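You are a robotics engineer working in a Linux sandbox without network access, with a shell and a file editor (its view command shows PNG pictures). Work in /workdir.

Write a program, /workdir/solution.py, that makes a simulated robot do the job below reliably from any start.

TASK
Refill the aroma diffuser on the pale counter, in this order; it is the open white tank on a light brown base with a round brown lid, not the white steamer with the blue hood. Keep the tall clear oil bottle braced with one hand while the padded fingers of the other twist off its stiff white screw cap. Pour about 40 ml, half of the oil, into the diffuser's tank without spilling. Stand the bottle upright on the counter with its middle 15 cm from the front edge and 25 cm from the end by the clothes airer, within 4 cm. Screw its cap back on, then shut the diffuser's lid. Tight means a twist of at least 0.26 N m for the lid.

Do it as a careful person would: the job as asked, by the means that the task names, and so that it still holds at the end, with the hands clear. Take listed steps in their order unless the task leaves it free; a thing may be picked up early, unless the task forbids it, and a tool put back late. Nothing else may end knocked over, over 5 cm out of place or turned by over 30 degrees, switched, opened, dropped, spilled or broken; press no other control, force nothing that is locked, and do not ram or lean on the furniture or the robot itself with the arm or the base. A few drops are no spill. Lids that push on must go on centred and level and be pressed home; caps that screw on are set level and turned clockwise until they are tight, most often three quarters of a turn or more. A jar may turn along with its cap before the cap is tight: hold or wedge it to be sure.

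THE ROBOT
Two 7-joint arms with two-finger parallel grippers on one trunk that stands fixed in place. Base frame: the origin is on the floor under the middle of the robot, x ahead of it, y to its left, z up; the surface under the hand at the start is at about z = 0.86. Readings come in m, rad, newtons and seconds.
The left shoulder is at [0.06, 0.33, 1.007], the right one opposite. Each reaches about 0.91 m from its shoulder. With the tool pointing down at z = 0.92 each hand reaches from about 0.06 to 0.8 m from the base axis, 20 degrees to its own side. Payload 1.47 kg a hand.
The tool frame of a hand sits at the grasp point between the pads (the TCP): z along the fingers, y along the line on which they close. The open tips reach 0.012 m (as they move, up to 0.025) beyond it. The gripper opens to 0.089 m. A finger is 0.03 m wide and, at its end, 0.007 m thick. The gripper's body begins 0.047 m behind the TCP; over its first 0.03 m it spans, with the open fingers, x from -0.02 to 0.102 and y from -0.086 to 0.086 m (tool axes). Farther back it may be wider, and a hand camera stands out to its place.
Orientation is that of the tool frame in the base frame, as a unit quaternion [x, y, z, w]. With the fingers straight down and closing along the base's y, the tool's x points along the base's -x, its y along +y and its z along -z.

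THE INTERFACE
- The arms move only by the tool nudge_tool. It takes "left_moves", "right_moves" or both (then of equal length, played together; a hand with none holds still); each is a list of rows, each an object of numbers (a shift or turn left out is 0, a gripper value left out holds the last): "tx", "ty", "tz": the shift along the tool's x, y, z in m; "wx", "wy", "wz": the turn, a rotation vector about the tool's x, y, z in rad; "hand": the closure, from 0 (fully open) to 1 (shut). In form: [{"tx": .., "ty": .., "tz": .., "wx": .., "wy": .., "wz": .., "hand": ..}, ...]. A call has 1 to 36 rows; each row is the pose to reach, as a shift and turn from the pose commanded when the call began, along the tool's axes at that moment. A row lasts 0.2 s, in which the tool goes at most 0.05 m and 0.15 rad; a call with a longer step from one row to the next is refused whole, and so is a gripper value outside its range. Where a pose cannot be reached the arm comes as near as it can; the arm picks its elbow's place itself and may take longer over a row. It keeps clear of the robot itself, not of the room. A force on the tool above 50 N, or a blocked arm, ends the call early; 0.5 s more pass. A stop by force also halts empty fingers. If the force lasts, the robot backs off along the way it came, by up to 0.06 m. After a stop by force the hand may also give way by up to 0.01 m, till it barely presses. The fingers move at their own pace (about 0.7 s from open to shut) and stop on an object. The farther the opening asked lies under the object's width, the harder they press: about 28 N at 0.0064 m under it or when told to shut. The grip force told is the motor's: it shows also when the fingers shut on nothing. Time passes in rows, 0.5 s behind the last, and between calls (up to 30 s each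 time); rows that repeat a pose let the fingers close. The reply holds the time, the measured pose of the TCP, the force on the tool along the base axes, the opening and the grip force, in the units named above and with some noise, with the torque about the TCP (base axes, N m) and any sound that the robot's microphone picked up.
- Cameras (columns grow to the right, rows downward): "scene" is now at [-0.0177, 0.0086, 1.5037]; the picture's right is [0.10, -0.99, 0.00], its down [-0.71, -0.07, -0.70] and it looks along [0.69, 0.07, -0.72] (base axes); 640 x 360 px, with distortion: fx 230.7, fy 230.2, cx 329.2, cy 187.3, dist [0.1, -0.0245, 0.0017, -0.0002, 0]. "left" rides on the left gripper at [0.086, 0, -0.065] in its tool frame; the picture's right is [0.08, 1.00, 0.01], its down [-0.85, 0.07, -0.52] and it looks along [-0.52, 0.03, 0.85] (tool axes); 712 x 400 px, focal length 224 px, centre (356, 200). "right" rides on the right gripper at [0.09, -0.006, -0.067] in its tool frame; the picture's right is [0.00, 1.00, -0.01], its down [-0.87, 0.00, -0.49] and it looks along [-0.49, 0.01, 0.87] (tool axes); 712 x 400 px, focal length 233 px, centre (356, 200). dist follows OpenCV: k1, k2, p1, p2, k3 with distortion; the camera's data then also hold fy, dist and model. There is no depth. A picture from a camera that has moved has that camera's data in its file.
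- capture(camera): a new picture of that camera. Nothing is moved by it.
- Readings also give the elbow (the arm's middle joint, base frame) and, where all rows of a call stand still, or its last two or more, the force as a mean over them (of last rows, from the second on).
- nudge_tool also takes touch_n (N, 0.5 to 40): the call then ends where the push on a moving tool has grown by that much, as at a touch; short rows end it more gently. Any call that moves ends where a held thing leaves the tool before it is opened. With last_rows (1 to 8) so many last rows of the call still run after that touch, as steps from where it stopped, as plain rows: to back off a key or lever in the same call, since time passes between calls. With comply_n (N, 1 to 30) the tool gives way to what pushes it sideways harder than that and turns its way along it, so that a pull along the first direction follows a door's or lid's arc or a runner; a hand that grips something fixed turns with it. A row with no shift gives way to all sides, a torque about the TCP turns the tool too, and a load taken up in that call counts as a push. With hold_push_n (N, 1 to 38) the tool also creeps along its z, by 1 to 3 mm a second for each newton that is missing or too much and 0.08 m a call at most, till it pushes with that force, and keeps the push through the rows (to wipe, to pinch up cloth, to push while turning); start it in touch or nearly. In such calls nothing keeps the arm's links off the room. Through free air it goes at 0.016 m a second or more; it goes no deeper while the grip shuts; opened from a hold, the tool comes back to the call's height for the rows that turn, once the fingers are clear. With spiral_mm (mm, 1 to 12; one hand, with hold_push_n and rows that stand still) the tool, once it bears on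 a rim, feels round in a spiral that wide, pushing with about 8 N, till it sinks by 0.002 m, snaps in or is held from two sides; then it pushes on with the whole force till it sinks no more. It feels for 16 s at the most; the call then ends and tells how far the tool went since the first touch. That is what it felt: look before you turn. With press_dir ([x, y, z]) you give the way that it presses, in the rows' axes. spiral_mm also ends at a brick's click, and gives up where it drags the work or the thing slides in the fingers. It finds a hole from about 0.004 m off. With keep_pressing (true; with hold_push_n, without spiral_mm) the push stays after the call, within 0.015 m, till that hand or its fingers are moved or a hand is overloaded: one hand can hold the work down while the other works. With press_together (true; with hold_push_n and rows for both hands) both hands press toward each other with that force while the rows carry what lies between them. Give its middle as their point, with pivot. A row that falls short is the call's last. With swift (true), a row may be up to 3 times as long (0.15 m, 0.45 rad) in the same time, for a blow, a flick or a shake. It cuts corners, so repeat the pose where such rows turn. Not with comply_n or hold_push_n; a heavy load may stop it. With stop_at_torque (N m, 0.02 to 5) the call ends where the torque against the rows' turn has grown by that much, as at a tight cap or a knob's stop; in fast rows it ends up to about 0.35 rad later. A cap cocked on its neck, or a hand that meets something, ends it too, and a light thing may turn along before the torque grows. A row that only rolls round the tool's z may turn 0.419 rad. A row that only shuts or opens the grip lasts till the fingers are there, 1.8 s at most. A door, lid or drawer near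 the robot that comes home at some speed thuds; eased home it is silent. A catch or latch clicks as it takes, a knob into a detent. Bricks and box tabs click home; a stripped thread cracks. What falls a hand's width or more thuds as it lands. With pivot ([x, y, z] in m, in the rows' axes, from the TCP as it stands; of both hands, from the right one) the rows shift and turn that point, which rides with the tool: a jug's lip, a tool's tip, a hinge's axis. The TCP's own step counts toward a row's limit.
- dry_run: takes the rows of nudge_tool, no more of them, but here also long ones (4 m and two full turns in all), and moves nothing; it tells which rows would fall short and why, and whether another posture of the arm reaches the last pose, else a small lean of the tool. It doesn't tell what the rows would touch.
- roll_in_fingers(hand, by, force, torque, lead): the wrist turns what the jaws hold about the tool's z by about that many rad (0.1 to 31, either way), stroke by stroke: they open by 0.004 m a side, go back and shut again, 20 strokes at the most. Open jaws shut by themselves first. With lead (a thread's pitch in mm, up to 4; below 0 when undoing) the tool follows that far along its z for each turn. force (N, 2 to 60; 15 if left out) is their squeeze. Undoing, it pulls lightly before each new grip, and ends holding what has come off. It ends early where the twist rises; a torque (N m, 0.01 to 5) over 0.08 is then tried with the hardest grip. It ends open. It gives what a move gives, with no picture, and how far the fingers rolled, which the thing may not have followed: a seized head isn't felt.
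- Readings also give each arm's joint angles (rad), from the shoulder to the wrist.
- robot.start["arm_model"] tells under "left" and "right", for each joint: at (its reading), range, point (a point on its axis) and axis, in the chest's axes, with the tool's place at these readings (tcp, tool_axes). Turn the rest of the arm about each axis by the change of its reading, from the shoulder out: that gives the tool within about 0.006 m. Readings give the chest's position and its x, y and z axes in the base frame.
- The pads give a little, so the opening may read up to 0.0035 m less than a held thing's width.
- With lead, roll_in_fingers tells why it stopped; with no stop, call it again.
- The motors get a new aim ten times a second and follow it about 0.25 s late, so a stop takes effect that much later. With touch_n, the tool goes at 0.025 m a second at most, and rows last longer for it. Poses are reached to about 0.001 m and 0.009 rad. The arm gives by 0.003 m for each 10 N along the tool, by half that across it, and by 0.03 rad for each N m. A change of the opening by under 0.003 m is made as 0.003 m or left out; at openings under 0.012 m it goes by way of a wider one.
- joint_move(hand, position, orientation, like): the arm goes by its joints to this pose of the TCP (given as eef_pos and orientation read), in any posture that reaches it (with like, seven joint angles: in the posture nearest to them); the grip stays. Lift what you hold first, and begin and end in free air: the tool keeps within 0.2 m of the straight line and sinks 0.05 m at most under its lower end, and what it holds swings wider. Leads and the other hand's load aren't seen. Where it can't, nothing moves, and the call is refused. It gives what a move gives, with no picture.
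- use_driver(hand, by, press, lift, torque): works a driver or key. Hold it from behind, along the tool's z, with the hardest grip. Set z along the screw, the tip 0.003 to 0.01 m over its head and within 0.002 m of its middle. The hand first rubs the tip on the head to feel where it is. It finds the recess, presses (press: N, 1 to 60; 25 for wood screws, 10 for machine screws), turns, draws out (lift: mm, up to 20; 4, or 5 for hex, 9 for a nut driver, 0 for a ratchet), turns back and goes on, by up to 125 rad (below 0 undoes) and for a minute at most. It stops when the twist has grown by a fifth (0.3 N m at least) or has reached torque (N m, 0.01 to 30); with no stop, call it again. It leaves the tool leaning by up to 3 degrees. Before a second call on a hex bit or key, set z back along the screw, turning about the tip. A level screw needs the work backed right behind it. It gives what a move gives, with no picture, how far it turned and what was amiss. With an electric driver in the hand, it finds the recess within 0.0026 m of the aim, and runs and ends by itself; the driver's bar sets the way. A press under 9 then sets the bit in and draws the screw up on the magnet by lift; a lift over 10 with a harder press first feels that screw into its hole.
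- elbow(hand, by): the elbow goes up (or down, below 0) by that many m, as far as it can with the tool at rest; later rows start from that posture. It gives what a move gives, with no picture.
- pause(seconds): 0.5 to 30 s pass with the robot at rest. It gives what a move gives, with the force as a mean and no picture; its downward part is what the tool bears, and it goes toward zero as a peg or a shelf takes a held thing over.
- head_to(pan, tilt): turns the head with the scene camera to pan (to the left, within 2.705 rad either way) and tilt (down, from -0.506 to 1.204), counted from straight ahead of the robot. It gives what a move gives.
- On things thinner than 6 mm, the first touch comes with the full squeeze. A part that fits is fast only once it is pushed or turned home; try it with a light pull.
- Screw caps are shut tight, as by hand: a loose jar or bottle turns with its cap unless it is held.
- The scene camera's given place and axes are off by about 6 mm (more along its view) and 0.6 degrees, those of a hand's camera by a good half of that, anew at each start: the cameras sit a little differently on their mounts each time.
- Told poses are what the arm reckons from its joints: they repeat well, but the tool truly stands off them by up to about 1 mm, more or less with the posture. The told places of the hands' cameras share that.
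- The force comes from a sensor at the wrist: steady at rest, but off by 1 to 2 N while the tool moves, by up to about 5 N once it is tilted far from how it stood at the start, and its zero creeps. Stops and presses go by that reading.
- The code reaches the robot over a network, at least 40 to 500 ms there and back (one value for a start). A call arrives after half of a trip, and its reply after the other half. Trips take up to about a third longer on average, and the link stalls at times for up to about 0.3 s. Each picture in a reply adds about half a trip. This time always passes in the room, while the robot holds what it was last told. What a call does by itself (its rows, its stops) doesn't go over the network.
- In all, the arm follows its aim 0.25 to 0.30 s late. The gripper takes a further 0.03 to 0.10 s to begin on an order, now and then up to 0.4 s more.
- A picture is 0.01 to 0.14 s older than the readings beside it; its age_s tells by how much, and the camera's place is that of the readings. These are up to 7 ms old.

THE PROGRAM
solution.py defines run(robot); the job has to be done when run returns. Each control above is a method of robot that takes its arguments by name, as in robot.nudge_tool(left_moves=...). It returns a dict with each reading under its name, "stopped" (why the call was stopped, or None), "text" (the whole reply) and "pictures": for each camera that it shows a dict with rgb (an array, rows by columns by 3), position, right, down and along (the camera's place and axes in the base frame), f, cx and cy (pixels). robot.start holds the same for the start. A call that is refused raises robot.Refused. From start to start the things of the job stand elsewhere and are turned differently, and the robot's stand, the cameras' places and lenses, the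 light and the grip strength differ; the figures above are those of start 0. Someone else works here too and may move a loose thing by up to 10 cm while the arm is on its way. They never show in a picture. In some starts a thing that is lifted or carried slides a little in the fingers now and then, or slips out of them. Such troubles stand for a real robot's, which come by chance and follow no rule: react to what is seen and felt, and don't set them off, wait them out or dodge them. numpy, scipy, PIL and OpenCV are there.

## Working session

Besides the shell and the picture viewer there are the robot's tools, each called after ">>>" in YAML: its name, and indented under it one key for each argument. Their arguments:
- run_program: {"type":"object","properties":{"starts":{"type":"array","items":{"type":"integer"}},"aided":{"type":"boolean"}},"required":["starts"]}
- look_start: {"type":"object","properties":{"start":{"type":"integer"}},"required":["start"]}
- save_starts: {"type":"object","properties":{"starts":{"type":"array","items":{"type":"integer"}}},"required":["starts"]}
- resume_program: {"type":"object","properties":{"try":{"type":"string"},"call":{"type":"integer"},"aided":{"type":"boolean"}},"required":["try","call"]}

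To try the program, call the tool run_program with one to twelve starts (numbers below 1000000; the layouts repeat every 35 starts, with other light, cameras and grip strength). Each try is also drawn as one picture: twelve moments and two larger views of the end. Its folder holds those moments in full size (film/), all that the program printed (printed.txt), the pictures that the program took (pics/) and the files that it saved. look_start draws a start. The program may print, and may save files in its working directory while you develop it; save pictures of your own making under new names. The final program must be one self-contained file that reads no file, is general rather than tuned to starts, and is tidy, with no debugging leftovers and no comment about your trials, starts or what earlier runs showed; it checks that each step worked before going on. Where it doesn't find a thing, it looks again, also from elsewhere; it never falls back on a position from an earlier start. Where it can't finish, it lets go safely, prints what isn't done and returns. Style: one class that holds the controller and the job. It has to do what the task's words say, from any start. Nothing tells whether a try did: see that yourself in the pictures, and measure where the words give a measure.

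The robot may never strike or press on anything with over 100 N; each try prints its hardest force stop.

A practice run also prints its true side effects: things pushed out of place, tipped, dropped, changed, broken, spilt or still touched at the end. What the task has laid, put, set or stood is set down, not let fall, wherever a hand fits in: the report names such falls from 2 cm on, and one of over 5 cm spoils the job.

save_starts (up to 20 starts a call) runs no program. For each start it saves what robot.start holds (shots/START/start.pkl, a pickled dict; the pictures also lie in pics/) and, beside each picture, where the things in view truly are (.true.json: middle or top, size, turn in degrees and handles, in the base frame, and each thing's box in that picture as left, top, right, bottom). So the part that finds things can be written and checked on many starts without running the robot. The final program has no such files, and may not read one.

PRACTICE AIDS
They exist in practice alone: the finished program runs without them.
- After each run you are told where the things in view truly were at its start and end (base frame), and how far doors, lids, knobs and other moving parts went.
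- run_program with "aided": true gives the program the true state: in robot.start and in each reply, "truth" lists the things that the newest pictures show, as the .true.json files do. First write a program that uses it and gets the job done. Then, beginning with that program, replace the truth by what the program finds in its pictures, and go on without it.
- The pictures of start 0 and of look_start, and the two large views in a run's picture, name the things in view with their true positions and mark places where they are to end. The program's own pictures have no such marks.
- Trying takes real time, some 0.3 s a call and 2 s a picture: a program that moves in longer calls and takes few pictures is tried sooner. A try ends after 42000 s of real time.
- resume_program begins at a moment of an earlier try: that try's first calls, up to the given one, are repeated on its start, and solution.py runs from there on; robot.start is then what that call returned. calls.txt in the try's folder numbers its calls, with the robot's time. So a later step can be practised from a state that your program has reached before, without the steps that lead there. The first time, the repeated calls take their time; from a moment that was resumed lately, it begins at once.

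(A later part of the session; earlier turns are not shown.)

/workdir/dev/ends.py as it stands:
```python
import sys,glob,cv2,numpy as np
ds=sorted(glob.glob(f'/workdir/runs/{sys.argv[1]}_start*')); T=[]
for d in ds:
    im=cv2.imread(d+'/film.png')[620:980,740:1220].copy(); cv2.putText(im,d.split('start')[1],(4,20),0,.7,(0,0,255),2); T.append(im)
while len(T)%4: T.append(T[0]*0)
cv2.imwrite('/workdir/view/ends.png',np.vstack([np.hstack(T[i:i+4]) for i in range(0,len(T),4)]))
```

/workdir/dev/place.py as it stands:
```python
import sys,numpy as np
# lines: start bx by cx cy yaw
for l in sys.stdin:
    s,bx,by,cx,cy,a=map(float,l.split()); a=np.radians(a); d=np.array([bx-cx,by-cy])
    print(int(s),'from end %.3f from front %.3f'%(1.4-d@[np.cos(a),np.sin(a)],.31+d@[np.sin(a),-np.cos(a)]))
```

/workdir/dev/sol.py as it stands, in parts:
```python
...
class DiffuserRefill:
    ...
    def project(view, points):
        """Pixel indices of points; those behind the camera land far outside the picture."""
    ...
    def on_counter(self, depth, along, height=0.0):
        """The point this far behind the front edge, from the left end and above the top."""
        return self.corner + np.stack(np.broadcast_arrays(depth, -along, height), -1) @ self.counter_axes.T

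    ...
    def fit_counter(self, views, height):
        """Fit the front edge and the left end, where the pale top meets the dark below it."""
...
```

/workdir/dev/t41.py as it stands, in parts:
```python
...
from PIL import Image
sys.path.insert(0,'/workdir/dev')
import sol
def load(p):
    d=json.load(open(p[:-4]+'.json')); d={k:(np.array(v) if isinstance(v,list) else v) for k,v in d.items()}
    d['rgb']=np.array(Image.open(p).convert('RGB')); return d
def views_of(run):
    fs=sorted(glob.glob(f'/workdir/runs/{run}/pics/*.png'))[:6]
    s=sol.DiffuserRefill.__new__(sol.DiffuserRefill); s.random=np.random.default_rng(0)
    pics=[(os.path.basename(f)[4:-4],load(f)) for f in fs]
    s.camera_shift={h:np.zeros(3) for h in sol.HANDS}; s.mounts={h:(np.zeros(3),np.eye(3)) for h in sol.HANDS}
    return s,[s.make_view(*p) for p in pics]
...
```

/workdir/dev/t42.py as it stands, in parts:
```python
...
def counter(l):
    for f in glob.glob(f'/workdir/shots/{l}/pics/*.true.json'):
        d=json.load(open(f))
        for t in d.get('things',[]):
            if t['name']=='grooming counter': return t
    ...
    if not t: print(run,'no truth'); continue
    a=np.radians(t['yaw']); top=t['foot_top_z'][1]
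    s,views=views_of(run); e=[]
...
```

>>> run_program:
  starts: [4214,4215,4207,4230,4222,4234,4227,4226,4201,4216,4219,4206]

```text
start 4214: the program ran to its end; ended at 252 s after 112 calls; force stops 0; side effects: none; picture: runs/038_start4214/film.png
truly, at the start (base frame, m): diffuser oil bottle middle [0.588, -0.09, 0.959], turned -89.0 degrees; aroma diffuser middle [0.667, 0.083, 0.91], turned -138.0 degrees; grooming counter middle [0.666, -1.018, 0.835], turned 92.0 degrees; aroma diffuser hood middle [0.723, 0.021, 1.023], turned to 95.0 degrees (shut 0.0, open 95.0); lid middle [0.588, -0.09, 1.054], turned -89.0 degrees
truly, at the end (base frame, m): diffuser oil bottle middle [0.471, 0.12, 0.959], turned -88.0 degrees; aroma diffuser middle [0.667, 0.083, 0.91], turned -138.0 degrees; grooming counter middle [0.666, -1.018, 0.835], turned 92.0 degrees; aroma diffuser hood middle [0.667, 0.084, 0.991], turned to -0.0 degrees (shut 0.0, open 95.0); lid middle [0.471, 0.12, 1.054], turned 0.0 degrees; face steamer hood middle [0.699, -0.237, 1.023], turned to -0.0 degrees (shut 0.0, open 95.0); comb middle [0.552, 0.303, 0.854], turned 161.0 degrees; aroma diffuser switch middle [0.614, 0.129, 0.878], slid to 0.0 (shut 0.0, open 0.014); nail polish bottle middle [0.428, -0.355, 0.888], turned -89.0 degrees; face steamer switch middle [0.63, -0.247, 0.878], slid to 0.0 (shut 0.0, open 0.014); white hand cream pump bottle pump middle [0.789, 0.25, 1.02], slid to -0.0 (shut 0.0, open 0.014); face steamer middle [0.699, -0.237, 0.91], turned -88.0 degrees; hand cream pump bottle middle [0.795, 0.25, 0.923], turned -89.0 degrees; nail tip holder middle [0.467, -0.475, 0.861], turned -80.0 degrees; nail tip holder middle [0.565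, -0.472, 0.861], turned -96.0 degrees; nail lamp timer button middle [0.65, -0.569, 0.942], slid to -0.0 (shut 0.0, open 0.003)
truly, parts that move: aroma diffuser hood turns from 0 (shut) to 95 (open) degrees: 95 at the start, -0 to 95 on the way, -0 at the end; face steamer hood turns from 0 (shut) to 95 (open) degrees: -0 at the start, -0 to -0 on the way, -0 at the end; face steamer switch slides from 0 (shut) to 14 (open) mm: 0 at the start, 0 to 0 on the way, 0 at the end; nail lamp timer button slides from 0 (shut) to 3 (open) mm: -0 at the start, -0 to -0 on the way, -0 at the end; aroma diffuser switch slides from 0 (shut) to 14 (open) mm: 0 at the start, 0 to 0 on the way, 0 at the end; white hand cream pump bottle pump slides from 0 (shut) to 14 (open) mm: -0 at the start, -0 to -0 on the way, -0 at the end
Done; about 39 ml of oil are left in the bottle.

start 4215: the program ran to its end; ended at 255 s after 109 calls; force stops 0; side effects: none; picture: runs/038_start4215/film.png
truly, at the start (base frame, m): diffuser oil bottle middle [0.477, -0.064, 0.959], turned 70.0 degrees; aroma diffuser middle [0.636, -0.048, 0.91], turned -120.0 degrees; grooming counter middle [0.53, -1.015, 0.835], turned 89.0 degrees; aroma diffuser hood middle [0.706, -0.088, 1.024], turned to 91.5 degrees (shut 0.0, open 95.0); lid middle [0.477, -0.064, 1.054], turned 70.0 degrees; face steamer hood middle [0.606, -0.236, 1.023], turned to -0.0 degrees (shut 0.0, open 95.0); nail polish bottle middle [0.341, -0.34, 0.888], turned -95.0 degrees; face steamer switch middle [0.537, -0.243, 0.878], slid to 0.0 (shut 0.0, open 0.014); aroma diffuser switch middle [0.572, -0.021, 0.878], slid to 0.0 (shut 0.0, open 0.014); face steamer middle [0.606, -0.236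, 0.91], turned -91.0 degrees; day cream pump bottle middle [0.721, 0.148, 1.455], turned -106.0 degrees; face toner bottle middle [0.713, 0.227, 1.466], turned -97.0 degrees; comb middle [0.496, 0.286, 0.854], turned -154.0 degrees; nail tip holder middle [0.44, -0.425, 0.861], turned -75.0 degrees; white hand cream pump bottle pump middle [0.738, 0.243, 1.02], slid to -0.0 (shut 0.0, open 0.014)
truly, at the end (base frame, m): diffuser oil bottle middle [0.397, 0.135, 0.959], turned 91.0 degrees; aroma diffuser middle [0.636, -0.048, 0.91], turned -120.0 degrees; grooming counter middle [0.53, -1.015, 0.835], turned 89.0 degrees; aroma diffuser hood middle [0.636, -0.048, 0.991], turned to -0.0 degrees (shut 0.0, open 95.0); lid middle [0.397, 0.135, 1.054], turned 178.0 degrees; face steamer hood middle [0.606, -0.236, 1.023], turned to -0.0 degrees (shut 0.0, open 95.0); comb middle [0.496, 0.286, 0.854], turned -154.0 degrees; nail polish bottle middle [0.341, -0.34, 0.888], turned -95.0 degrees; face steamer switch middle [0.537, -0.243, 0.878], slid to 0.0 (shut 0.0, open 0.014); white hand cream pump bottle pump middle [0.738, 0.243, 1.02], slid to -0.0 (shut 0.0, open 0.014); face steamer middle [0.606, -0.236, 0.91], turned -91.0 degrees; nail tip holder middle [0.44, -0.425, 0.861], turned -75.0 degrees; nail tip holder middle [0.362, -0.461, 0.861], turned -83.0 degrees; hand cream pump bottle middle [0.744, 0.243, 0.923], turned -95.0 degrees; aroma diffuser switch middle [0.572, -0.021, 0.878], slid to 0.0 (shut 0.0, open 0.014); nail lamp timer button middle [0.54, -0.565, 0.942], slid to -0.0 (shut 0.0, open 0.003)
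truly, parts that move: aroma diffuser hood turns from 0 (shut) to 95 (open) degrees: 91.5 at the start, -0 to 91.6 on the way, -0 at the end; face steamer hood turns from 0 (shut) to 95 (open) degrees: -0 at the start, -0 to -0 on the way, -0 at the end; face steamer switch slides from 0 (shut) to 14 (open) mm: 0 at the start, 0 to 0 on the way, 0 at the end; aroma diffuser switch slides from 0 (shut) to 14 (open) mm: 0 at the start, 0 to 0 on the way, 0 at the end; white hand cream pump bottle pump slides from 0 (shut) to 14 (open) mm: -0 at the start, -0 to -0 on the way, -0 at the end; nail lamp timer button slides from 0 (shut) to 3 (open) mm: -0 at the start, -0 to -0 on the way, -0 at the end
Done; about 39 ml of oil are left in the bottle.

start 4207: the program ran to its end; ended at 272 s after 120 calls; force stops 0; side effects: none; picture: runs/038_start4207/film.png
truly, at the start (base frame, m): diffuser oil bottle middle [0.531, -0.104, 0.964], turned 40.0 degrees; aroma diffuser middle [0.737, -0.095, 0.915], turned 29.0 degrees; grooming counter middle [0.557, -1.04, 0.84], turned 89.0 degrees; aroma diffuser hood middle [0.699, -0.026, 1.03], turned to 90.1 degrees (shut 0.0, open 95.0); lid middle [0.531, -0.104, 1.059], turned 40.0 degrees; comb middle [0.555, 0.242, 0.86], turned 131.0 degrees; white hand cream pump bottle pump middle [0.746, 0.22, 1.025], slid to -0.0 (shut 0.0, open 0.014)
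truly, at the end (base frame, m): diffuser oil bottle middle [0.416, 0.108, 0.964], turned 6.0 degrees; aroma diffuser middle [0.737, -0.095, 0.915], turned 29.0 degrees; grooming counter middle [0.557, -1.04, 0.84], turned 89.0 degrees; aroma diffuser hood middle [0.737, -0.095, 0.997], turned to -0.0 degrees (shut 0.0, open 95.0); lid middle [0.416, 0.108, 1.059], turned 129.0 degrees; face steamer hood middle [0.626, -0.26, 1.028], turned to -0.0 degrees (shut 0.0, open 95.0); comb middle [0.555, 0.242, 0.86], turned 131.0 degrees; face steamer switch middle [0.558, -0.268, 0.884], slid to 0.0 (shut 0.0, open 0.014); nail polish bottle middle [0.367, -0.386, 0.894], turned -153.0 degrees; white hand cream pump bottle pump middle [0.746, 0.22, 1.025], slid to -0.0 (shut 0.0, open 0.014); face steamer middle [0.627, -0.26, 0.915], turned -91.0 degrees; hand cream pump bottle middle [0.752, 0.219, 0.929], turned -94.0 degrees; nail tip holder middle [0.384, -0.487, 0.867], turned -83.0 degrees; nail tip holder middle [0.464, -0.529, 0.867], turned -111.0 degrees; nail lamp timer button middle [0.562, -0.59, 0.947], slid to -0.0 (shut 0.0, open 0.003); nail lamp middle [0.603, -0.54, 0.902], turned -91.0 degrees
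truly, parts that move: aroma diffuser hood turns from 0 (shut) to 95 (open) degrees: 90.1 at the start, -0 to 90.1 on the way, -0 at the end; white hand cream pump bottle pump slides from 0 (shut) to 14 (open) mm: -0 at the start, -0 to -0 on the way, -0 at the end; face steamer hood turns from 0 (shut) to 95 (open) degrees: -0 at the start, -0 to -0 on the way, -0 at the end; face steamer switch slides from 0 (shut) to 14 (open) mm: 0 at the start, 0 to 0 on the way, 0 at the end; nail lamp timer button slides from 0 (shut) to 3 (open) mm: -0 at the start, -0 to -0 on the way, -0 at the end
Done; about 35 ml of oil are left in the bottle.

start 4230: the program ran to its end; ended at 237 s after 105 calls; force stops 0; side effects: none; picture: runs/038_start4230/film.png
truly, at the start (base frame, m): diffuser oil bottle middle [0.447, -0.173, 0.97], turned 74.0 degrees; aroma diffuser middle [0.728, -0.211, 0.921], turned -1.0 degrees; grooming counter middle [0.44, -1.122, 0.846], turned 86.0 degrees; aroma diffuser hood middle [0.729, -0.128, 1.034], turned to 95.0 degrees (shut 0.0, open 95.0); lid middle [0.447, -0.173, 1.065], turned 74.0 degrees; face steamer hood middle [0.555, -0.348, 1.034], turned to -0.0 degrees (shut 0.0, open 95.0); nail polish bottle middle [0.265, -0.441, 0.899], turned -78.0 degrees; face steamer switch middle [0.486, -0.351, 0.889], slid to 0.0 (shut 0.0, open 0.014); white hand cream pump bottle pump middle [0.716, 0.134, 1.031], slid to -0.0 (shut 0.0, open 0.014); face steamer middle [0.556, -0.348, 0.921], turned -94.0 degrees; comb middle [0.513, 0.169, 0.866], turned 111.0 degrees
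truly, at the end (base frame, m): diffuser oil bottle middle [0.36, 0.032, 0.97], turned 90.0 degrees; aroma diffuser middle [0.728, -0.211, 0.921], turned -1.0 degrees; grooming counter middle [0.44, -1.122, 0.846], turned 86.0 degrees; aroma diffuser hood middle [0.728, -0.212, 1.002], turned to -0.0 degrees (shut 0.0, open 95.0); lid middle [0.36, 0.032, 1.065], turned -21.0 degrees; face steamer hood middle [0.555, -0.348, 1.034], turned to -0.0 degrees (shut 0.0, open 95.0); comb middle [0.513, 0.169, 0.866], turned 111.0 degrees; nail polish bottle middle [0.265, -0.441, 0.899], turned -78.0 degrees; face steamer switch middle [0.486, -0.351, 0.889], slid to 0.0 (shut 0.0, open 0.014); white hand cream pump bottle pump middle [0.716, 0.134, 1.031], slid to -0.0 (shut 0.0, open 0.014); face steamer middle [0.556, -0.348, 0.921], turned -94.0 degrees; nail tip holder middle [0.378, -0.521, 0.872], turned -77.0 degrees; nail tip holder middle [0.3, -0.561, 0.872], turned -86.0 degrees; hand cream pump bottle middle [0.72, 0.13, 0.934], turned -137.0 degrees; nail lamp middle [0.516, -0.626, 0.907], turned -94.0 degrees
truly, parts that move: aroma diffuser hood turns from 0 (shut) to 95 (open) degrees: 95 at the start, -0 to 95 on the way, -0 at the end; face steamer hood turns from 0 (shut) to 95 (open) degrees: -0 at the start, -0 to -0 on the way, -0 at the end; face steamer switch slides from 0 (shut) to 14 (open) mm: 0 at the start, 0 to 0 on the way, 0 at the end; white hand cream pump bottle pump slides from 0 (shut) to 14 (open) mm: -0 at the start, -0 to -0 on the way, -0 at the end; nail lamp timer button slides from 0 (shut) to 3 (open) mm: -0 at the start, -0 to -0 on the way, -0 at the end; aroma diffuser switch slides from 0 (shut) to 14 (open) mm: 0 at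 the start, 0 to 0 on the way, 0 at the end
Done; about 34 ml of oil are left in the bottle.

start 4222: the program ran to its end; ended at 220 s after 99 calls; force stops 0; side effects: none; picture: runs/038_start4222/film.png
truly, at the start (base frame, m): diffuser oil bottle middle [0.436, 0.026, 0.974], turned 0.0 degrees; aroma diffuser middle [0.624, -0.01, 0.925], turned -63.0 degrees; grooming counter middle [0.497, -1.017, 0.85], turned 90.0 degrees; aroma diffuser hood middle [0.698, 0.028, 1.038], turned to 95.0 degrees (shut 0.0, open 95.0); lid middle [0.436, 0.026, 1.069], turned 55.0 degrees; face steamer hood middle [0.554, -0.237, 1.038], turned to -0.0 degrees (shut 0.0, open 95.0); face steamer switch middle [0.486, -0.245, 0.893], slid to 0.0 (shut 0.0, open 0.014); nail polish bottle middle [0.293, -0.35, 0.903], turned -142.0 degrees; white hand cream pump bottle pump middle [0.659, 0.24, 1.035], slid to -0.0 (shut 0.0, open 0.014); comb middle [0.452, 0.264, 0.869], turned -159.0 degrees
truly, at the end (base frame, m): diffuser oil bottle middle [0.334, 0.128, 0.974], turned 1.0 degrees; aroma diffuser middle [0.624, -0.01, 0.925], turned -63.0 degrees; grooming counter middle [0.497, -1.017, 0.85], turned 90.0 degrees; aroma diffuser hood middle [0.623, -0.01, 1.006], turned to -0.0 degrees (shut 0.0, open 95.0); lid middle [0.334, 0.128, 1.069], turned -34.0 degrees; face steamer hood middle [0.554, -0.237, 1.038], turned to -0.0 degrees (shut 0.0, open 95.0); comb middle [0.452, 0.264, 0.869], turned -159.0 degrees; nail polish bottle middle [0.293, -0.35, 0.903], turned -142.0 degrees; face steamer switch middle [0.486, -0.245, 0.893], slid to 0.0 (shut 0.0, open 0.014); white hand cream pump bottle pump middle [0.659, 0.24, 1.035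], slid to -0.0 (shut 0.0, open 0.014); face steamer middle [0.554, -0.237, 0.925], turned -90.0 degrees; hand cream pump bottle middle [0.665, 0.242, 0.938], turned -70.0 degrees; nail tip holder middle [0.315, -0.468, 0.876], turned -82.0 degrees; nail tip holder middle [0.376, -0.523, 0.876], turned -101.0 degrees; nail lamp timer button middle [0.496, -0.567, 0.957], slid to -0.0 (shut 0.0, open 0.003); nail lamp middle [0.535, -0.517, 0.911], turned -90.0 degrees
truly, parts that move: aroma diffuser hood turns from 0 (shut) to 95 (open) degrees: 95 at the start, -0 to 95 on the way, -0 at the end; face steamer hood turns from 0 (shut) to 95 (open) degrees: -0 at the start, -0 to -0 on the way, -0 at the end; face steamer switch slides from 0 (shut) to 14 (open) mm: 0 at the start, 0 to 0 on the way, 0 at the end; white hand cream pump bottle pump slides from 0 (shut) to 14 (open) mm: -0 at the start, -0 to -0 on the way, -0 at the end; nail lamp timer button slides from 0 (shut) to 3 (open) mm: -0 at the start, -0 to -0 on the way, -0 at the end; aroma diffuser switch slides from 0 (shut) to 14 (open) mm: 0 at the start, 0 to 0 on the way, 0 at the end
Done; about 40 ml of oil are left in the bottle.

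start 4234: the program ran to its end; ended at 239 s after 94 calls; force stops 0; side effects: none; picture: runs/038_start4234/film.png
truly, at the start (base frame, m): diffuser oil bottle middle [0.483, -0.016, 0.972], turned -63.0 degrees; aroma diffuser middle [0.783, 0.047, 0.923], turned 112.0 degrees; grooming counter middle [0.514, -1.023, 0.848], turned 88.0 degrees; aroma diffuser hood middle [0.705, 0.016, 1.036], turned to 95.0 degrees (shut 0.0, open 95.0); lid middle [0.483, -0.016, 1.068], turned 21.0 degrees; face steamer hood middle [0.603, -0.246, 1.036], turned to -0.0 degrees (shut 0.0, open 95.0); comb middle [0.533, 0.194, 0.867], turned 111.0 degrees
truly, at the end (base frame, m): diffuser oil bottle middle [0.394, 0.126, 0.972], turned -90.0 degrees; aroma diffuser middle [0.783, 0.047, 0.923], turned 112.0 degrees; grooming counter middle [0.514, -1.023, 0.848], turned 88.0 degrees; aroma diffuser hood middle [0.784, 0.047, 1.004], turned to -0.0 degrees (shut 0.0, open 95.0); lid middle [0.394, 0.126, 1.067], turned -71.0 degrees; face steamer hood middle [0.603, -0.246, 1.036], turned to -0.0 degrees (shut 0.0, open 95.0); comb middle [0.533, 0.194, 0.867], turned 111.0 degrees; face steamer switch middle [0.534, -0.251, 0.891], slid to 0.0 (shut 0.0, open 0.014); nail polish bottle middle [0.319, -0.367, 0.901], turned -81.0 degrees; white hand cream pump bottle pump middle [0.743, 0.237, 1.033], slid to -0.0 (shut 0.0, open 0.014); face steamer middle [0.603, -0.246, 0.923], turned -92.0 degrees; nail tip holder middle [0.429, -0.452, 0.874], turned -108.0 degrees; nail tip holder middle [0.354, -0.467, 0.874], turned -84.0 degrees; hand cream pump bottle middle [0.747, 0.233, 0.936], turned -138.0 degrees; nail lamp timer button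 middle [0.531, -0.573, 0.955], slid to -0.0 (shut 0.0, open 0.003); nail lamp middle [0.572, -0.525, 0.909], turned -92.0 degrees
truly, parts that move: aroma diffuser hood turns from 0 (shut) to 95 (open) degrees: 95 at the start, -0 to 95 on the way, -0 at the end; face steamer hood turns from 0 (shut) to 95 (open) degrees: -0 at the start, -0 to -0 on the way, -0 at the end; face steamer switch slides from 0 (shut) to 14 (open) mm: 0 at the start, 0 to 0 on the way, 0 at the end; nail lamp timer button slides from 0 (shut) to 3 (open) mm: -0 at the start, -0 to -0 on the way, -0 at the end; white hand cream pump bottle pump slides from 0 (shut) to 14 (open) mm: -0 at the start, -0 to -0 on the way, -0 at the end
Done; about 39 ml of oil are left in the bottle.

start 4227: the program ran to its end; ended at 248 s after 109 calls; force stops 0; side effects: none; picture: runs/038_start4227/film.png
truly, at the start (base frame, m): diffuser oil bottle middle [0.482, -0.19, 0.974], turned 71.0 degrees; aroma diffuser middle [0.673, -0.146, 0.925], turned -61.0 degrees; grooming counter middle [0.449, -1.128, 0.85], turned 85.0 degrees; aroma diffuser hood middle [0.743, -0.107, 1.039], turned to 91.4 degrees (shut 0.0, open 95.0); lid middle [0.482, -0.19, 1.069], turned 109.0 degrees; face steamer hood middle [0.572, -0.356, 1.038], turned to -0.0 degrees (shut 0.0, open 95.0); day cream pump bottle middle [0.71, 0.021, 1.47], turned -109.0 degrees; face steamer switch middle [0.503, -0.358, 0.893], slid to 0.0 (shut 0.0, open 0.014)
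truly, at the end (base frame, m): diffuser oil bottle middle [0.382, 0.029, 0.974], turned 95.0 degrees; aroma diffuser middle [0.673, -0.146, 0.925], turned -61.0 degrees; grooming counter middle [0.449, -1.128, 0.85], turned 85.0 degrees; aroma diffuser hood middle [0.672, -0.146, 1.006], turned to -0.0 degrees (shut 0.0, open 95.0); lid middle [0.382, 0.029, 1.069], turned -138.0 degrees; face steamer hood middle [0.572, -0.356, 1.038], turned to -0.0 degrees (shut 0.0, open 95.0); comb middle [0.481, 0.208, 0.869], turned 166.0 degrees; nail polish bottle middle [0.296, -0.458, 0.903], turned -95.0 degrees; face steamer switch middle [0.503, -0.358, 0.893], slid to 0.0 (shut 0.0, open 0.014); white hand cream pump bottle pump middle [0.715, 0.125, 1.035], slid to -0.0 (shut 0.0, open 0.014); nail tip holder middle [0.39, -0.522, 0.876], turned -80.0 degrees; face steamer middle [0.572, -0.356, 0.925], turned -95.0 degrees; hand cream pump bottle middle [0.718, 0.121, 0.938], turned -142.0 degrees; nail tip holder middle [0.314, -0.565, 0.876], turned -87.0 degrees; nail lamp middle [0.529, -0.633, 0.911], turned -95.0 degrees; aroma diffuser switch middle [0.616, -0.187, 0.893], slid to 0.0 (shut 0.0, open 0.014)
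truly, parts that move: aroma diffuser hood turns from 0 (shut) to 95 (open) degrees: 91.4 at the start, -0 to 91.5 on the way, -0 at the end; face steamer hood turns from 0 (shut) to 95 (open) degrees: -0 at the start, -0 to -0 on the way, -0 at the end; face steamer switch slides from 0 (shut) to 14 (open) mm: 0 at the start, 0 to 0 on the way, 0 at the end; aroma diffuser switch slides from 0 (shut) to 14 (open) mm: 0 at the start, 0 to 0 on the way, 0 at the end; nail lamp timer button slides from 0 (shut) to 3 (open) mm: -0 at the start, -0 to -0 on the way, -0 at the end; white hand cream pump bottle pump slides from 0 (shut) to 14 (open) mm: -0 at the start, -0 to -0 on the way, -0 at the end
Done; about 41 ml of oil are left in the bottle.

start 4226: the program ran to its end; ended at 231 s after 95 calls; force stops 0; side effects: none; picture: runs/038_start4226/film.png
truly, at the start (base frame, m): diffuser oil bottle middle [0.463, -0.192, 0.976], turned 106.0 degrees; aroma diffuser middle [0.762, -0.086, 0.927], turned -177.0 degrees; grooming counter middle [0.469, -1.129, 0.852], turned 87.0 degrees; aroma diffuser hood middle [0.766, -0.17, 1.04], turned to 95.0 degrees (shut 0.0, open 95.0); lid middle [0.463, -0.192, 1.072], turned -169.0 degrees; comb middle [0.506, 0.155, 0.872], turned 28.0 degrees; face steamer hood middle [0.575, -0.354, 1.04], turned to -0.0 degrees (shut 0.0, open 95.0)
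truly, at the end (base frame, m): diffuser oil bottle middle [0.38, 0.021, 0.976], turned 97.0 degrees; aroma diffuser middle [0.761, -0.092, 0.927], turned 176.0 degrees; grooming counter middle [0.469, -1.129, 0.852], turned 87.0 degrees; aroma diffuser hood middle [0.761, -0.092, 1.009], turned to -0.0 degrees (shut 0.0, open 95.0); lid middle [0.38, 0.021, 1.071], turned 105.0 degrees; face steamer hood middle [0.575, -0.354, 1.04], turned to -0.0 degrees (shut 0.0, open 95.0); comb middle [0.506, 0.155, 0.872], turned 28.0 degrees; nail polish bottle middle [0.305, -0.462, 0.906], turned -170.0 degrees; face steamer switch middle [0.506, -0.358, 0.896], slid to 0.0 (shut 0.0, open 0.014); white hand cream pump bottle pump middle [0.727, 0.137, 1.037], slid to -0.0 (shut 0.0, open 0.014); face steamer middle [0.575, -0.354, 0.927], turned -93.0 degrees; nail tip holder middle [0.389, -0.538, 0.879], turned -107.0 degrees; nail tip holder middle [0.322, -0.57, 0.879], turned -85.0 degrees; hand cream pump bottle middle [0.732, 0.133, 0.941], turned -133.0 degrees; nail lamp timer button middle [0.496, -0.68, 0.959], slid to -0.0 (shut 0.0, open 0.003); nail lamp middle [0.539, -0.633, 0.914], turned -93.0 degrees
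truly, parts that move: aroma diffuser hood turns from 0 (shut) to 95 (open) degrees: 95 at the start, -0 to 95 on the way, -0 at the end; face steamer hood turns from 0 (shut) to 95 (open) degrees: -0 at the start, -0 to -0 on the way, -0 at the end; face steamer switch slides from 0 (shut) to 14 (open) mm: 0 at the start, 0 to 0 on the way, 0 at the end; nail lamp timer button slides from 0 (shut) to 3 (open) mm: -0 at the start, -0 to -0 on the way, -0 at the end; white hand cream pump bottle pump slides from 0 (shut) to 14 (open) mm: -0 at the start, -0 to -0 on the way, -0 at the end; aroma diffuser switch slides from 0 (shut) to 14 (open) mm: 0 at the start, 0 to 0 on the way, 0 at the end
Done; about 38 ml of oil are left in the bottle.

start 4201: the program ran to its end; ended at 269 s after 98 calls; force stops 0; side effects: none; picture: runs/038_start4201/film.png
truly, at the start (base frame, m): diffuser oil bottle middle [0.499, -0.004, 0.975], turned 111.0 degrees; aroma diffuser middle [0.627, -0.089, 0.926], turned -82.0 degrees; grooming counter middle [0.55, -1.029, 0.851], turned 90.0 degrees; aroma diffuser hood middle [0.711, -0.078, 1.039], turned to 95.0 degrees (shut 0.0, open 95.0); lid middle [0.499, -0.004, 1.07], turned 111.0 degrees; face steamer hood middle [0.611, -0.249, 1.039], turned to -0.0 degrees (shut 0.0, open 95.0); face steamer switch middle [0.542, -0.257, 0.894], slid to 0.0 (shut 0.0, open 0.014); nail polish bottle middle [0.355, -0.369, 0.904], turned -77.0 degrees; aroma diffuser switch middle [0.56, -0.106, 0.894], slid to 0.0 (shut 0.0, open 0.014); day cream pump bottle middle [0.718, 0.138, 1.471], turned -105.0 degrees; comb middle [0.479, 0.272, 0.87], turned -49.0 degrees; face toner bottle middle [0.709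, 0.216, 1.482], turned -96.0 degrees; white hand cream pump bottle pump middle [0.722, 0.242, 1.036], slid to -0.0 (shut 0.0, open 0.014); face steamer middle [0.611, -0.249, 0.926], turned -90.0 degrees
truly, at the end (base frame, m): diffuser oil bottle middle [0.392, 0.117, 0.975], turned 98.0 degrees; aroma diffuser middle [0.627, -0.089, 0.926], turned -82.0 degrees; grooming counter middle [0.55, -1.029, 0.851], turned 90.0 degrees; aroma diffuser hood middle [0.627, -0.089, 1.007], turned to -0.0 degrees (shut 0.0, open 95.0); lid middle [0.392, 0.117, 1.07], turned -156.0 degrees; face steamer hood middle [0.611, -0.249, 1.039], turned to -0.0 degrees (shut 0.0, open 95.0); comb middle [0.479, 0.272, 0.87], turned -49.0 degrees; nail polish bottle middle [0.355, -0.369, 0.904], turned -77.0 degrees; face steamer switch middle [0.542, -0.257, 0.894], slid to 0.0 (shut 0.0, open 0.014); white hand cream pump bottle pump middle [0.722, 0.242, 1.036], slid to -0.0 (shut 0.0, open 0.014); face steamer middle [0.611, -0.249, 0.926], turned -90.0 degrees; nail tip holder middle [0.438, -0.441, 0.877], turned -91.0 degrees; aroma diffuser switch middle [0.56, -0.106, 0.894], slid to 0.0 (shut 0.0, open 0.014); hand cream pump bottle middle [0.727, 0.244, 0.939], turned -69.0 degrees; nail tip holder middle [0.371, -0.479, 0.877], turned -82.0 degrees; nail lamp timer button middle [0.551, -0.579, 0.958], slid to -0.0 (shut 0.0, open 0.003)
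truly, parts that move: aroma diffuser hood turns from 0 (shut) to 95 (open) degrees: 95 at the start, -0 to 95 on the way, -0 at the end; face steamer hood turns from 0 (shut) to 95 (open) degrees: -0 at the start, -0 to -0 on the way, -0 at the end; face steamer switch slides from 0 (shut) to 14 (open) mm: 0 at the start, 0 to 0 on the way, 0 at the end; aroma diffuser switch slides from 0 (shut) to 14 (open) mm: 0 at the start, 0 to 0 on the way, 0 at the end; white hand cream pump bottle pump slides from 0 (shut) to 14 (open) mm: -0 at the start, -0 to -0 on the way, -0 at the end; nail lamp timer button slides from 0 (shut) to 3 (open) mm: -0 at the start, -0 to -0 on the way, -0 at the end
Done; about 38 ml of oil are left in the bottle.

start 4216: the program ran to its end; ended at 264 s after 95 calls; force stops 0; side effects: none; picture: runs/038_start4216/film.png
truly, at the start (base frame, m): diffuser oil bottle middle [0.464, -0.046, 0.964], turned 158.0 degrees; aroma diffuser middle [0.661, 0.019, 0.915], turned -79.0 degrees; grooming counter middle [0.499, -1.082, 0.84], turned 89.0 degrees; aroma diffuser hood middle [0.741, 0.035, 1.029], turned to 92.9 degrees (shut 0.0, open 95.0); lid middle [0.464, -0.046, 1.059], turned 158.0 degrees; face steamer hood middle [0.568, -0.303, 1.028], turned to -0.0 degrees (shut 0.0, open 95.0); white hand cream pump bottle pump middle [0.683, 0.186, 1.025], slid to -0.0 (shut 0.0, open 0.014); face steamer switch middle [0.5, -0.31, 0.884], slid to 0.0 (shut 0.0, open 0.014); comb middle [0.44, 0.21, 0.86], turned 130.0 degrees; aroma diffuser switch middle [0.595, -0.002, 0.884], slid to 0.0 (shut 0.0, open 0.014); face steamer middle [0.569, -0.303, 0.915], turned -91.0 degrees; nail polish bottle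 middle [0.294, -0.412, 0.894], turned -87.0 degrees
truly, at the end (base frame, m): diffuser oil bottle middle [0.353, 0.069, 0.964], turned -178.0 degrees; aroma diffuser middle [0.661, 0.019, 0.915], turned -79.0 degrees; grooming counter middle [0.499, -1.082, 0.84], turned 89.0 degrees; aroma diffuser hood middle [0.66, 0.019, 0.997], turned to -0.0 degrees (shut 0.0, open 95.0); lid middle [0.353, 0.069, 1.059], turned -111.0 degrees; face steamer hood middle [0.568, -0.303, 1.028], turned to -0.0 degrees (shut 0.0, open 95.0); comb middle [0.44, 0.21, 0.86], turned 130.0 degrees; nail polish bottle middle [0.294, -0.412, 0.894], turned -87.0 degrees; face steamer switch middle [0.5, -0.31, 0.884], slid to 0.0 (shut 0.0, open 0.014); white hand cream pump bottle pump middle [0.683, 0.186, 1.025], slid to -0.0 (shut 0.0, open 0.014); face steamer middle [0.569, -0.303, 0.915], turned -91.0 degrees; aroma diffuser switch middle [0.595, -0.002, 0.884], slid to 0.0 (shut 0.0, open 0.014); nail tip holder middle [0.402, -0.509, 0.867], turned -110.0 degrees; hand cream pump bottle middle [0.689, 0.185, 0.929], turned -94.0 degrees; nail tip holder middle [0.326, -0.53, 0.867], turned -83.0 degrees; nail lamp middle [0.545, -0.582, 0.902], turned -91.0 degrees
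truly, parts that move: aroma diffuser hood turns from 0 (shut) to 95 (open) degrees: 92.9 at the start, -0 to 93 on the way, -0 at the end; face steamer hood turns from 0 (shut) to 95 (open) degrees: -0 at the start, -0 to -0 on the way, -0 at the end; white hand cream pump bottle pump slides from 0 (shut) to 14 (open) mm: -0 at the start, -0 to -0 on the way, -0 at the end; face steamer switch slides from 0 (shut) to 14 (open) mm: 0 at the start, 0 to 0 on the way, 0 at the end; aroma diffuser switch slides from 0 (shut) to 14 (open) mm: 0 at the start, 0 to 0 on the way, 0 at the end; nail lamp timer button slides from 0 (shut) to 3 (open) mm: -0 at the start, -0 to -0 on the way, -0 at the end
Done; about 37 ml of oil are left in the bottle.

start 4219: the program ran to its end; ended at 237 s after 95 calls; force stops 0; side effects: none; picture: runs/038_start4219/film.png
truly, at the start (base frame, m): diffuser oil bottle middle [0.474, -0.098, 0.974], turned -73.0 degrees; aroma diffuser middle [0.65, -0.109, 0.925], turned -119.0 degrees; grooming counter middle [0.393, -1.095, 0.85], turned 83.0 degrees; aroma diffuser hood middle [0.723, -0.15, 1.038], turned to 95.0 degrees (shut 0.0, open 95.0); lid middle [0.474, -0.098, 1.069], turned -73.0 degrees; face steamer hood middle [0.546, -0.328, 1.038], turned to -0.0 degrees (shut 0.0, open 95.0); comb middle [0.508, 0.192, 0.87], turned 150.0 degrees; white hand cream pump bottle pump middle [0.732, 0.154, 1.035], slid to -0.0 (shut 0.0, open 0.014); day cream pump bottle middle [0.698, 0.043, 1.471], turned -112.0 degrees; face toner bottle middle [0.699, 0.122, 1.482], turned -102.0 degrees; face steamer switch middle [0.477, -0.328, 0.894], slid to 0.0 (shut 0.0, open 0.014); aroma diffuser switch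 middle [0.586, -0.082, 0.894], slid to 0.0 (shut 0.0, open 0.014); nail polish bottle middle [0.267, -0.429, 0.904], turned -69.0 degrees; face steamer middle [0.546, -0.328, 0.925], turned -97.0 degrees
truly, at the end (base frame, m): diffuser oil bottle middle [0.369, 0.064, 0.974], turned -86.0 degrees; aroma diffuser middle [0.65, -0.109, 0.925], turned -119.0 degrees; grooming counter middle [0.393, -1.095, 0.85], turned 83.0 degrees; aroma diffuser hood middle [0.65, -0.109, 1.007], turned to -0.0 degrees (shut 0.0, open 95.0); lid middle [0.369, 0.064, 1.07], turned 21.0 degrees; face steamer hood middle [0.546, -0.328, 1.038], turned to -0.0 degrees (shut 0.0, open 95.0); comb middle [0.508, 0.192, 0.87], turned 150.0 degrees; face steamer switch middle [0.477, -0.328, 0.894], slid to 0.0 (shut 0.0, open 0.014); nail polish bottle middle [0.267, -0.429, 0.904], turned -69.0 degrees; white hand cream pump bottle pump middle [0.732, 0.154, 1.035], slid to -0.0 (shut 0.0, open 0.014); face steamer middle [0.546, -0.328, 0.925], turned -97.0 degrees; nail tip holder middle [0.357, -0.522, 0.877], turned -55.0 degrees; nail tip holder middle [0.28, -0.527, 0.877], turned -89.0 degrees; aroma diffuser switch middle [0.586, -0.082, 0.894], slid to 0.0 (shut 0.0, open 0.014); hand cream pump bottle middle [0.736, 0.149, 0.939], turned -135.0 degrees; nail lamp middle [0.493, -0.604, 0.912], turned -97.0 degrees
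truly, parts that move: aroma diffuser hood turns from 0 (shut) to 95 (open) degrees: 95 at the start, -0 to 95 on the way, -0 at the end; face steamer hood turns from 0 (shut) to 95 (open) degrees: -0 at the start, -0 to -0 on the way, -0 at the end; white hand cream pump bottle pump slides from 0 (shut) to 14 (open) mm: -0 at the start, -0 to -0 on the way, -0 at the end; face steamer switch slides from 0 (shut) to 14 (open) mm: 0 at the start, 0 to 0 on the way, 0 at the end; aroma diffuser switch slides from 0 (shut) to 14 (open) mm: 0 at the start, 0 to 0 on the way, 0 at the end; nail lamp timer button slides from 0 (shut) to 3 (open) mm: -0 at the start, -0 to -0 on the way, -0 at the end
Done; about 41 ml of oil are left in the bottle.

start 4206: the program ran to its end; ended at 252 s after 95 calls; force stops 0; side effects: none; picture: runs/038_start4206/film.png
truly, at the start (base frame, m): diffuser oil bottle middle [0.469, -0.111, 0.968], turned 97.0 degrees; aroma diffuser middle [0.699, 0.023, 0.919], turned 160.0 degrees; grooming counter middle [0.509, -1.058, 0.844], turned 90.0 degrees; aroma diffuser hood middle [0.67, -0.056, 1.032], turned to 95.0 degrees (shut 0.0, open 95.0); lid middle [0.469, -0.111, 1.063], turned 97.0 degrees; face steamer hood middle [0.569, -0.278, 1.032], turned to -0.0 degrees (shut 0.0, open 95.0); face steamer switch middle [0.5, -0.286, 0.888], slid to 0.0 (shut 0.0, open 0.014); face steamer middle [0.569, -0.278, 0.919], turned -90.0 degrees
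truly, at the end (base frame, m): diffuser oil bottle middle [0.352, 0.085, 0.968], turned 92.0 degrees; aroma diffuser middle [0.699, 0.023, 0.919], turned 160.0 degrees; grooming counter middle [0.509, -1.058, 0.844], turned 90.0 degrees; aroma diffuser hood middle [0.699, 0.023, 1.001], turned to -0.0 degrees (shut 0.0, open 95.0); lid middle [0.352, 0.085, 1.063], turned -180.0 degrees; face steamer hood middle [0.569, -0.278, 1.032], turned to -0.0 degrees (shut 0.0, open 95.0); comb middle [0.447, 0.258, 0.864], turned 169.0 degrees; face steamer switch middle [0.5, -0.286, 0.888], slid to 0.0 (shut 0.0, open 0.014); nail polish bottle middle [0.297, -0.41, 0.898], turned -126.0 degrees; white hand cream pump bottle pump middle [0.698, 0.209, 1.029], slid to -0.0 (shut 0.0, open 0.014); face steamer middle [0.569, -0.278, 0.919], turned -90.0 degrees; nail tip holder middle [0.329, -0.508, 0.871], turned -82.0 degrees; nail tip holder middle [0.416, -0.521, 0.871], turned -111.0 degrees; hand cream pump bottle middle [0.703, 0.212, 0.933], turned -60.0 degrees; nail lamp middle [0.549, -0.558, 0.906], turned -90.0 degrees; aroma diffuser switch middle [0.715, 0.091, 0.888], slid to 0.0 (shut 0.0, open 0.014)
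truly, parts that move: aroma diffuser hood turns from 0 (shut) to 95 (open) degrees: 95 at the start, -0 to 95 on the way, -0 at the end; face steamer hood turns from 0 (shut) to 95 (open) degrees: -0 at the start, -0 to -0 on the way, -0 at the end; face steamer switch slides from 0 (shut) to 14 (open) mm: 0 at the start, 0 to 0 on the way, 0 at the end; nail lamp timer button slides from 0 (shut) to 3 (open) mm: -0 at the start, -0 to -0 on the way, -0 at the end; white hand cream pump bottle pump slides from 0 (shut) to 14 (open) mm: -0 at the start, -0 to -0 on the way, -0 at the end; aroma diffuser switch slides from 0 (shut) to 14 (open) mm: 0 at the start, 0 to 0 on the way, 0 at the end
Done; about 38 ml of oil are left in the bottle.
```

```bash
cd /workdir; python dev/ends.py 038; python dev/place.py <<EOF
4214 0.471 0.12 0.666 -1.018 92
4215 0.397 0.135 0.53 -1.015 89
4207 0.416 0.108 0.557 -1.04 89
4230 0.36 0.032 0.44 -1.122 86
4222 0.334 0.128 0.497 -1.017 90
4234 0.394 0.126 0.514 -1.023 88
4227 0.382 0.029 0.449 -1.128 85
4226 0.38 0.021 0.469 -1.129 87
4201 0.392 0.117 0.55 -1.029 90
4216 0.353 0.069 0.499 -1.082 89
4219 0.369 0.064 0.393 -1.095 83
4206 0.352 0.085 0.509 -1.058 90
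EOF
for d in runs/038_*; do echo $d rolls $(grep -c roll_in $d/calls.txt) pauses $(grep -c pause $d/calls.txt); done
```

```text
4214 from end 0.256 from front 0.155
4215 from end 0.252 from front 0.157
4207 from end 0.255 from front 0.149
4230 from end 0.254 from front 0.150
4222 from end 0.255 from front 0.147
4234 from end 0.256 from front 0.150
4227 from end 0.253 from front 0.142
4226 from end 0.256 from front 0.161
4201 from end 0.254 from front 0.152
4216 from end 0.252 from front 0.144
4219 from end 0.253 from front 0.145
4206 from end 0.257 from front 0.153
runs/038_start4201 rolls 2 pauses 3
runs/038_start4206 rolls 2 pauses 3
runs/038_start4207 rolls 2 pauses 4
runs/038_start4214 rolls 2 pauses 3
runs/038_start4215 rolls 2 pauses 3
runs/038_start4216 rolls 2 pauses 3
runs/038_start4219 rolls 2 pauses 3
runs/038_start4222 rolls 2 pauses 3
runs/038_start4226 rolls 2 pauses 3
runs/038_start4227 rolls 2 pauses 3
runs/038_start4230 rolls 2 pauses 4
runs/038_start4234 rolls 2 pauses 3
```

View /workdir/view/ends.png

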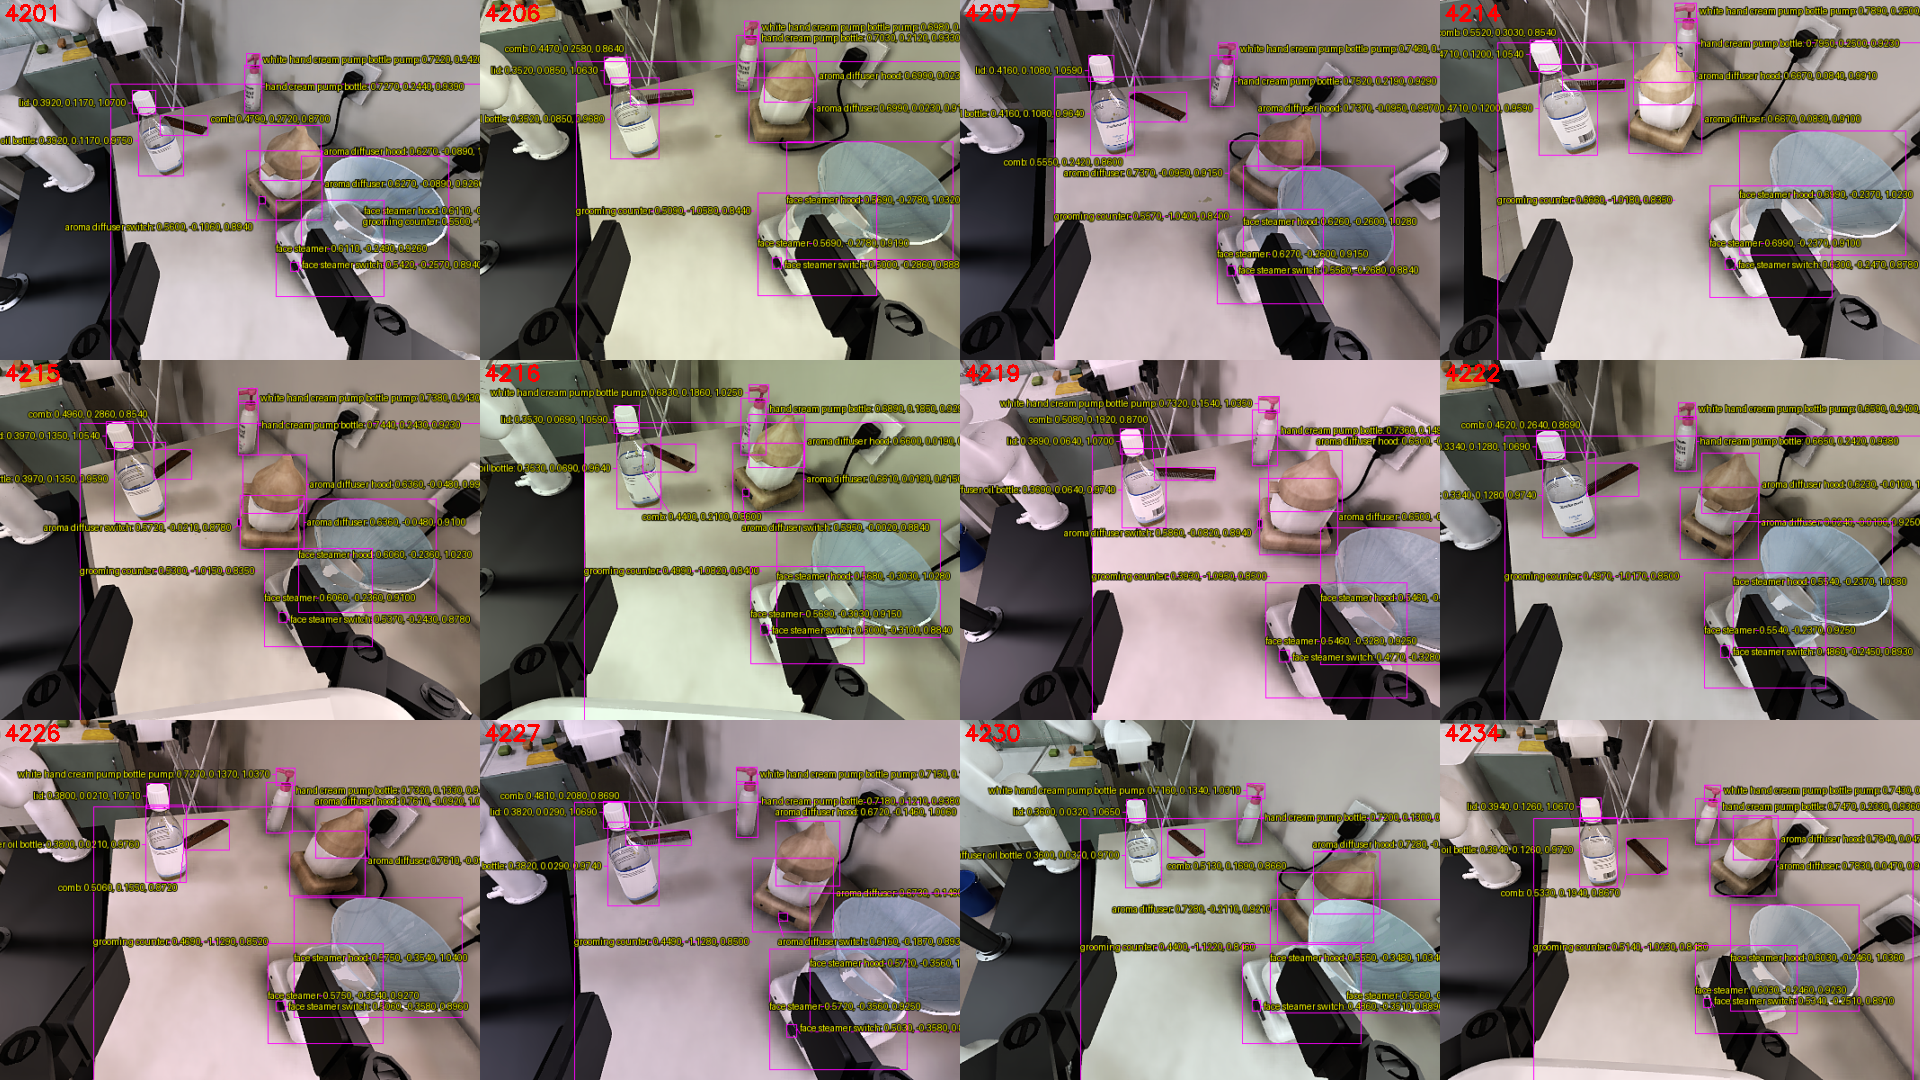

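```bash
cd /workdir; cat > dev/t44.py <<'EOF'
# rectified crops of the counter under the ready pose's mouth, over time
import sys,glob,os,numpy as np,cv2
sys.path.insert(0,'/workdir/dev')
from t41 import *
def counter(l):
    for f in glob.glob(f'/workdir/shots/{l}/pics/*.true.json'):
        for t in json.load(open(f)).get('things',[]):
            if t['name']=='grooming counter': return t
rows=[]
cams=os.environ.get('C','right').split(',')
for run in sys.argv[1:]:
    s,views=views_of(run); t=counter(int(run.split('start')[1])%35); s.fit_counter(views,t['foot_top_z'][1] if t else .86)
    D,A=np.meshgrid(np.linspace(.42,.16,200),np.linspace(.18,.44,200),indexing='ij'); P=s.on_counter(D,A)
    r=[]
    for f in sorted(glob.glob(f'/workdir/runs/{run}/pics/*.png')):
        n=os.path.basename(f)[:-4]
        if n[4:] not in cams: continue
        v=load(f); px=s.project(v,P).astype(np.float32); im=cv2.remap(v['rgb'][...,::-1].copy(),px[...,0],px[...,1],cv2.INTER_CUBIC)
        cv2.putText(im,run[-4:]+' '+n[:5],(2,14),0,.5,(0,0,255),1); r.append(im)
    r=r[-9:]; r+=[np.zeros_like(r[0])]*(9-len(r)); rows.append(np.hstack(r))
cv2.imwrite('/workdir/view/d.png',np.vstack(rows))
EOF
python dev/t44.py 038_start4201 038_start4206 038_start4207 038_start4216 038_start4219 038_start4226
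```

```text
(no output)
```

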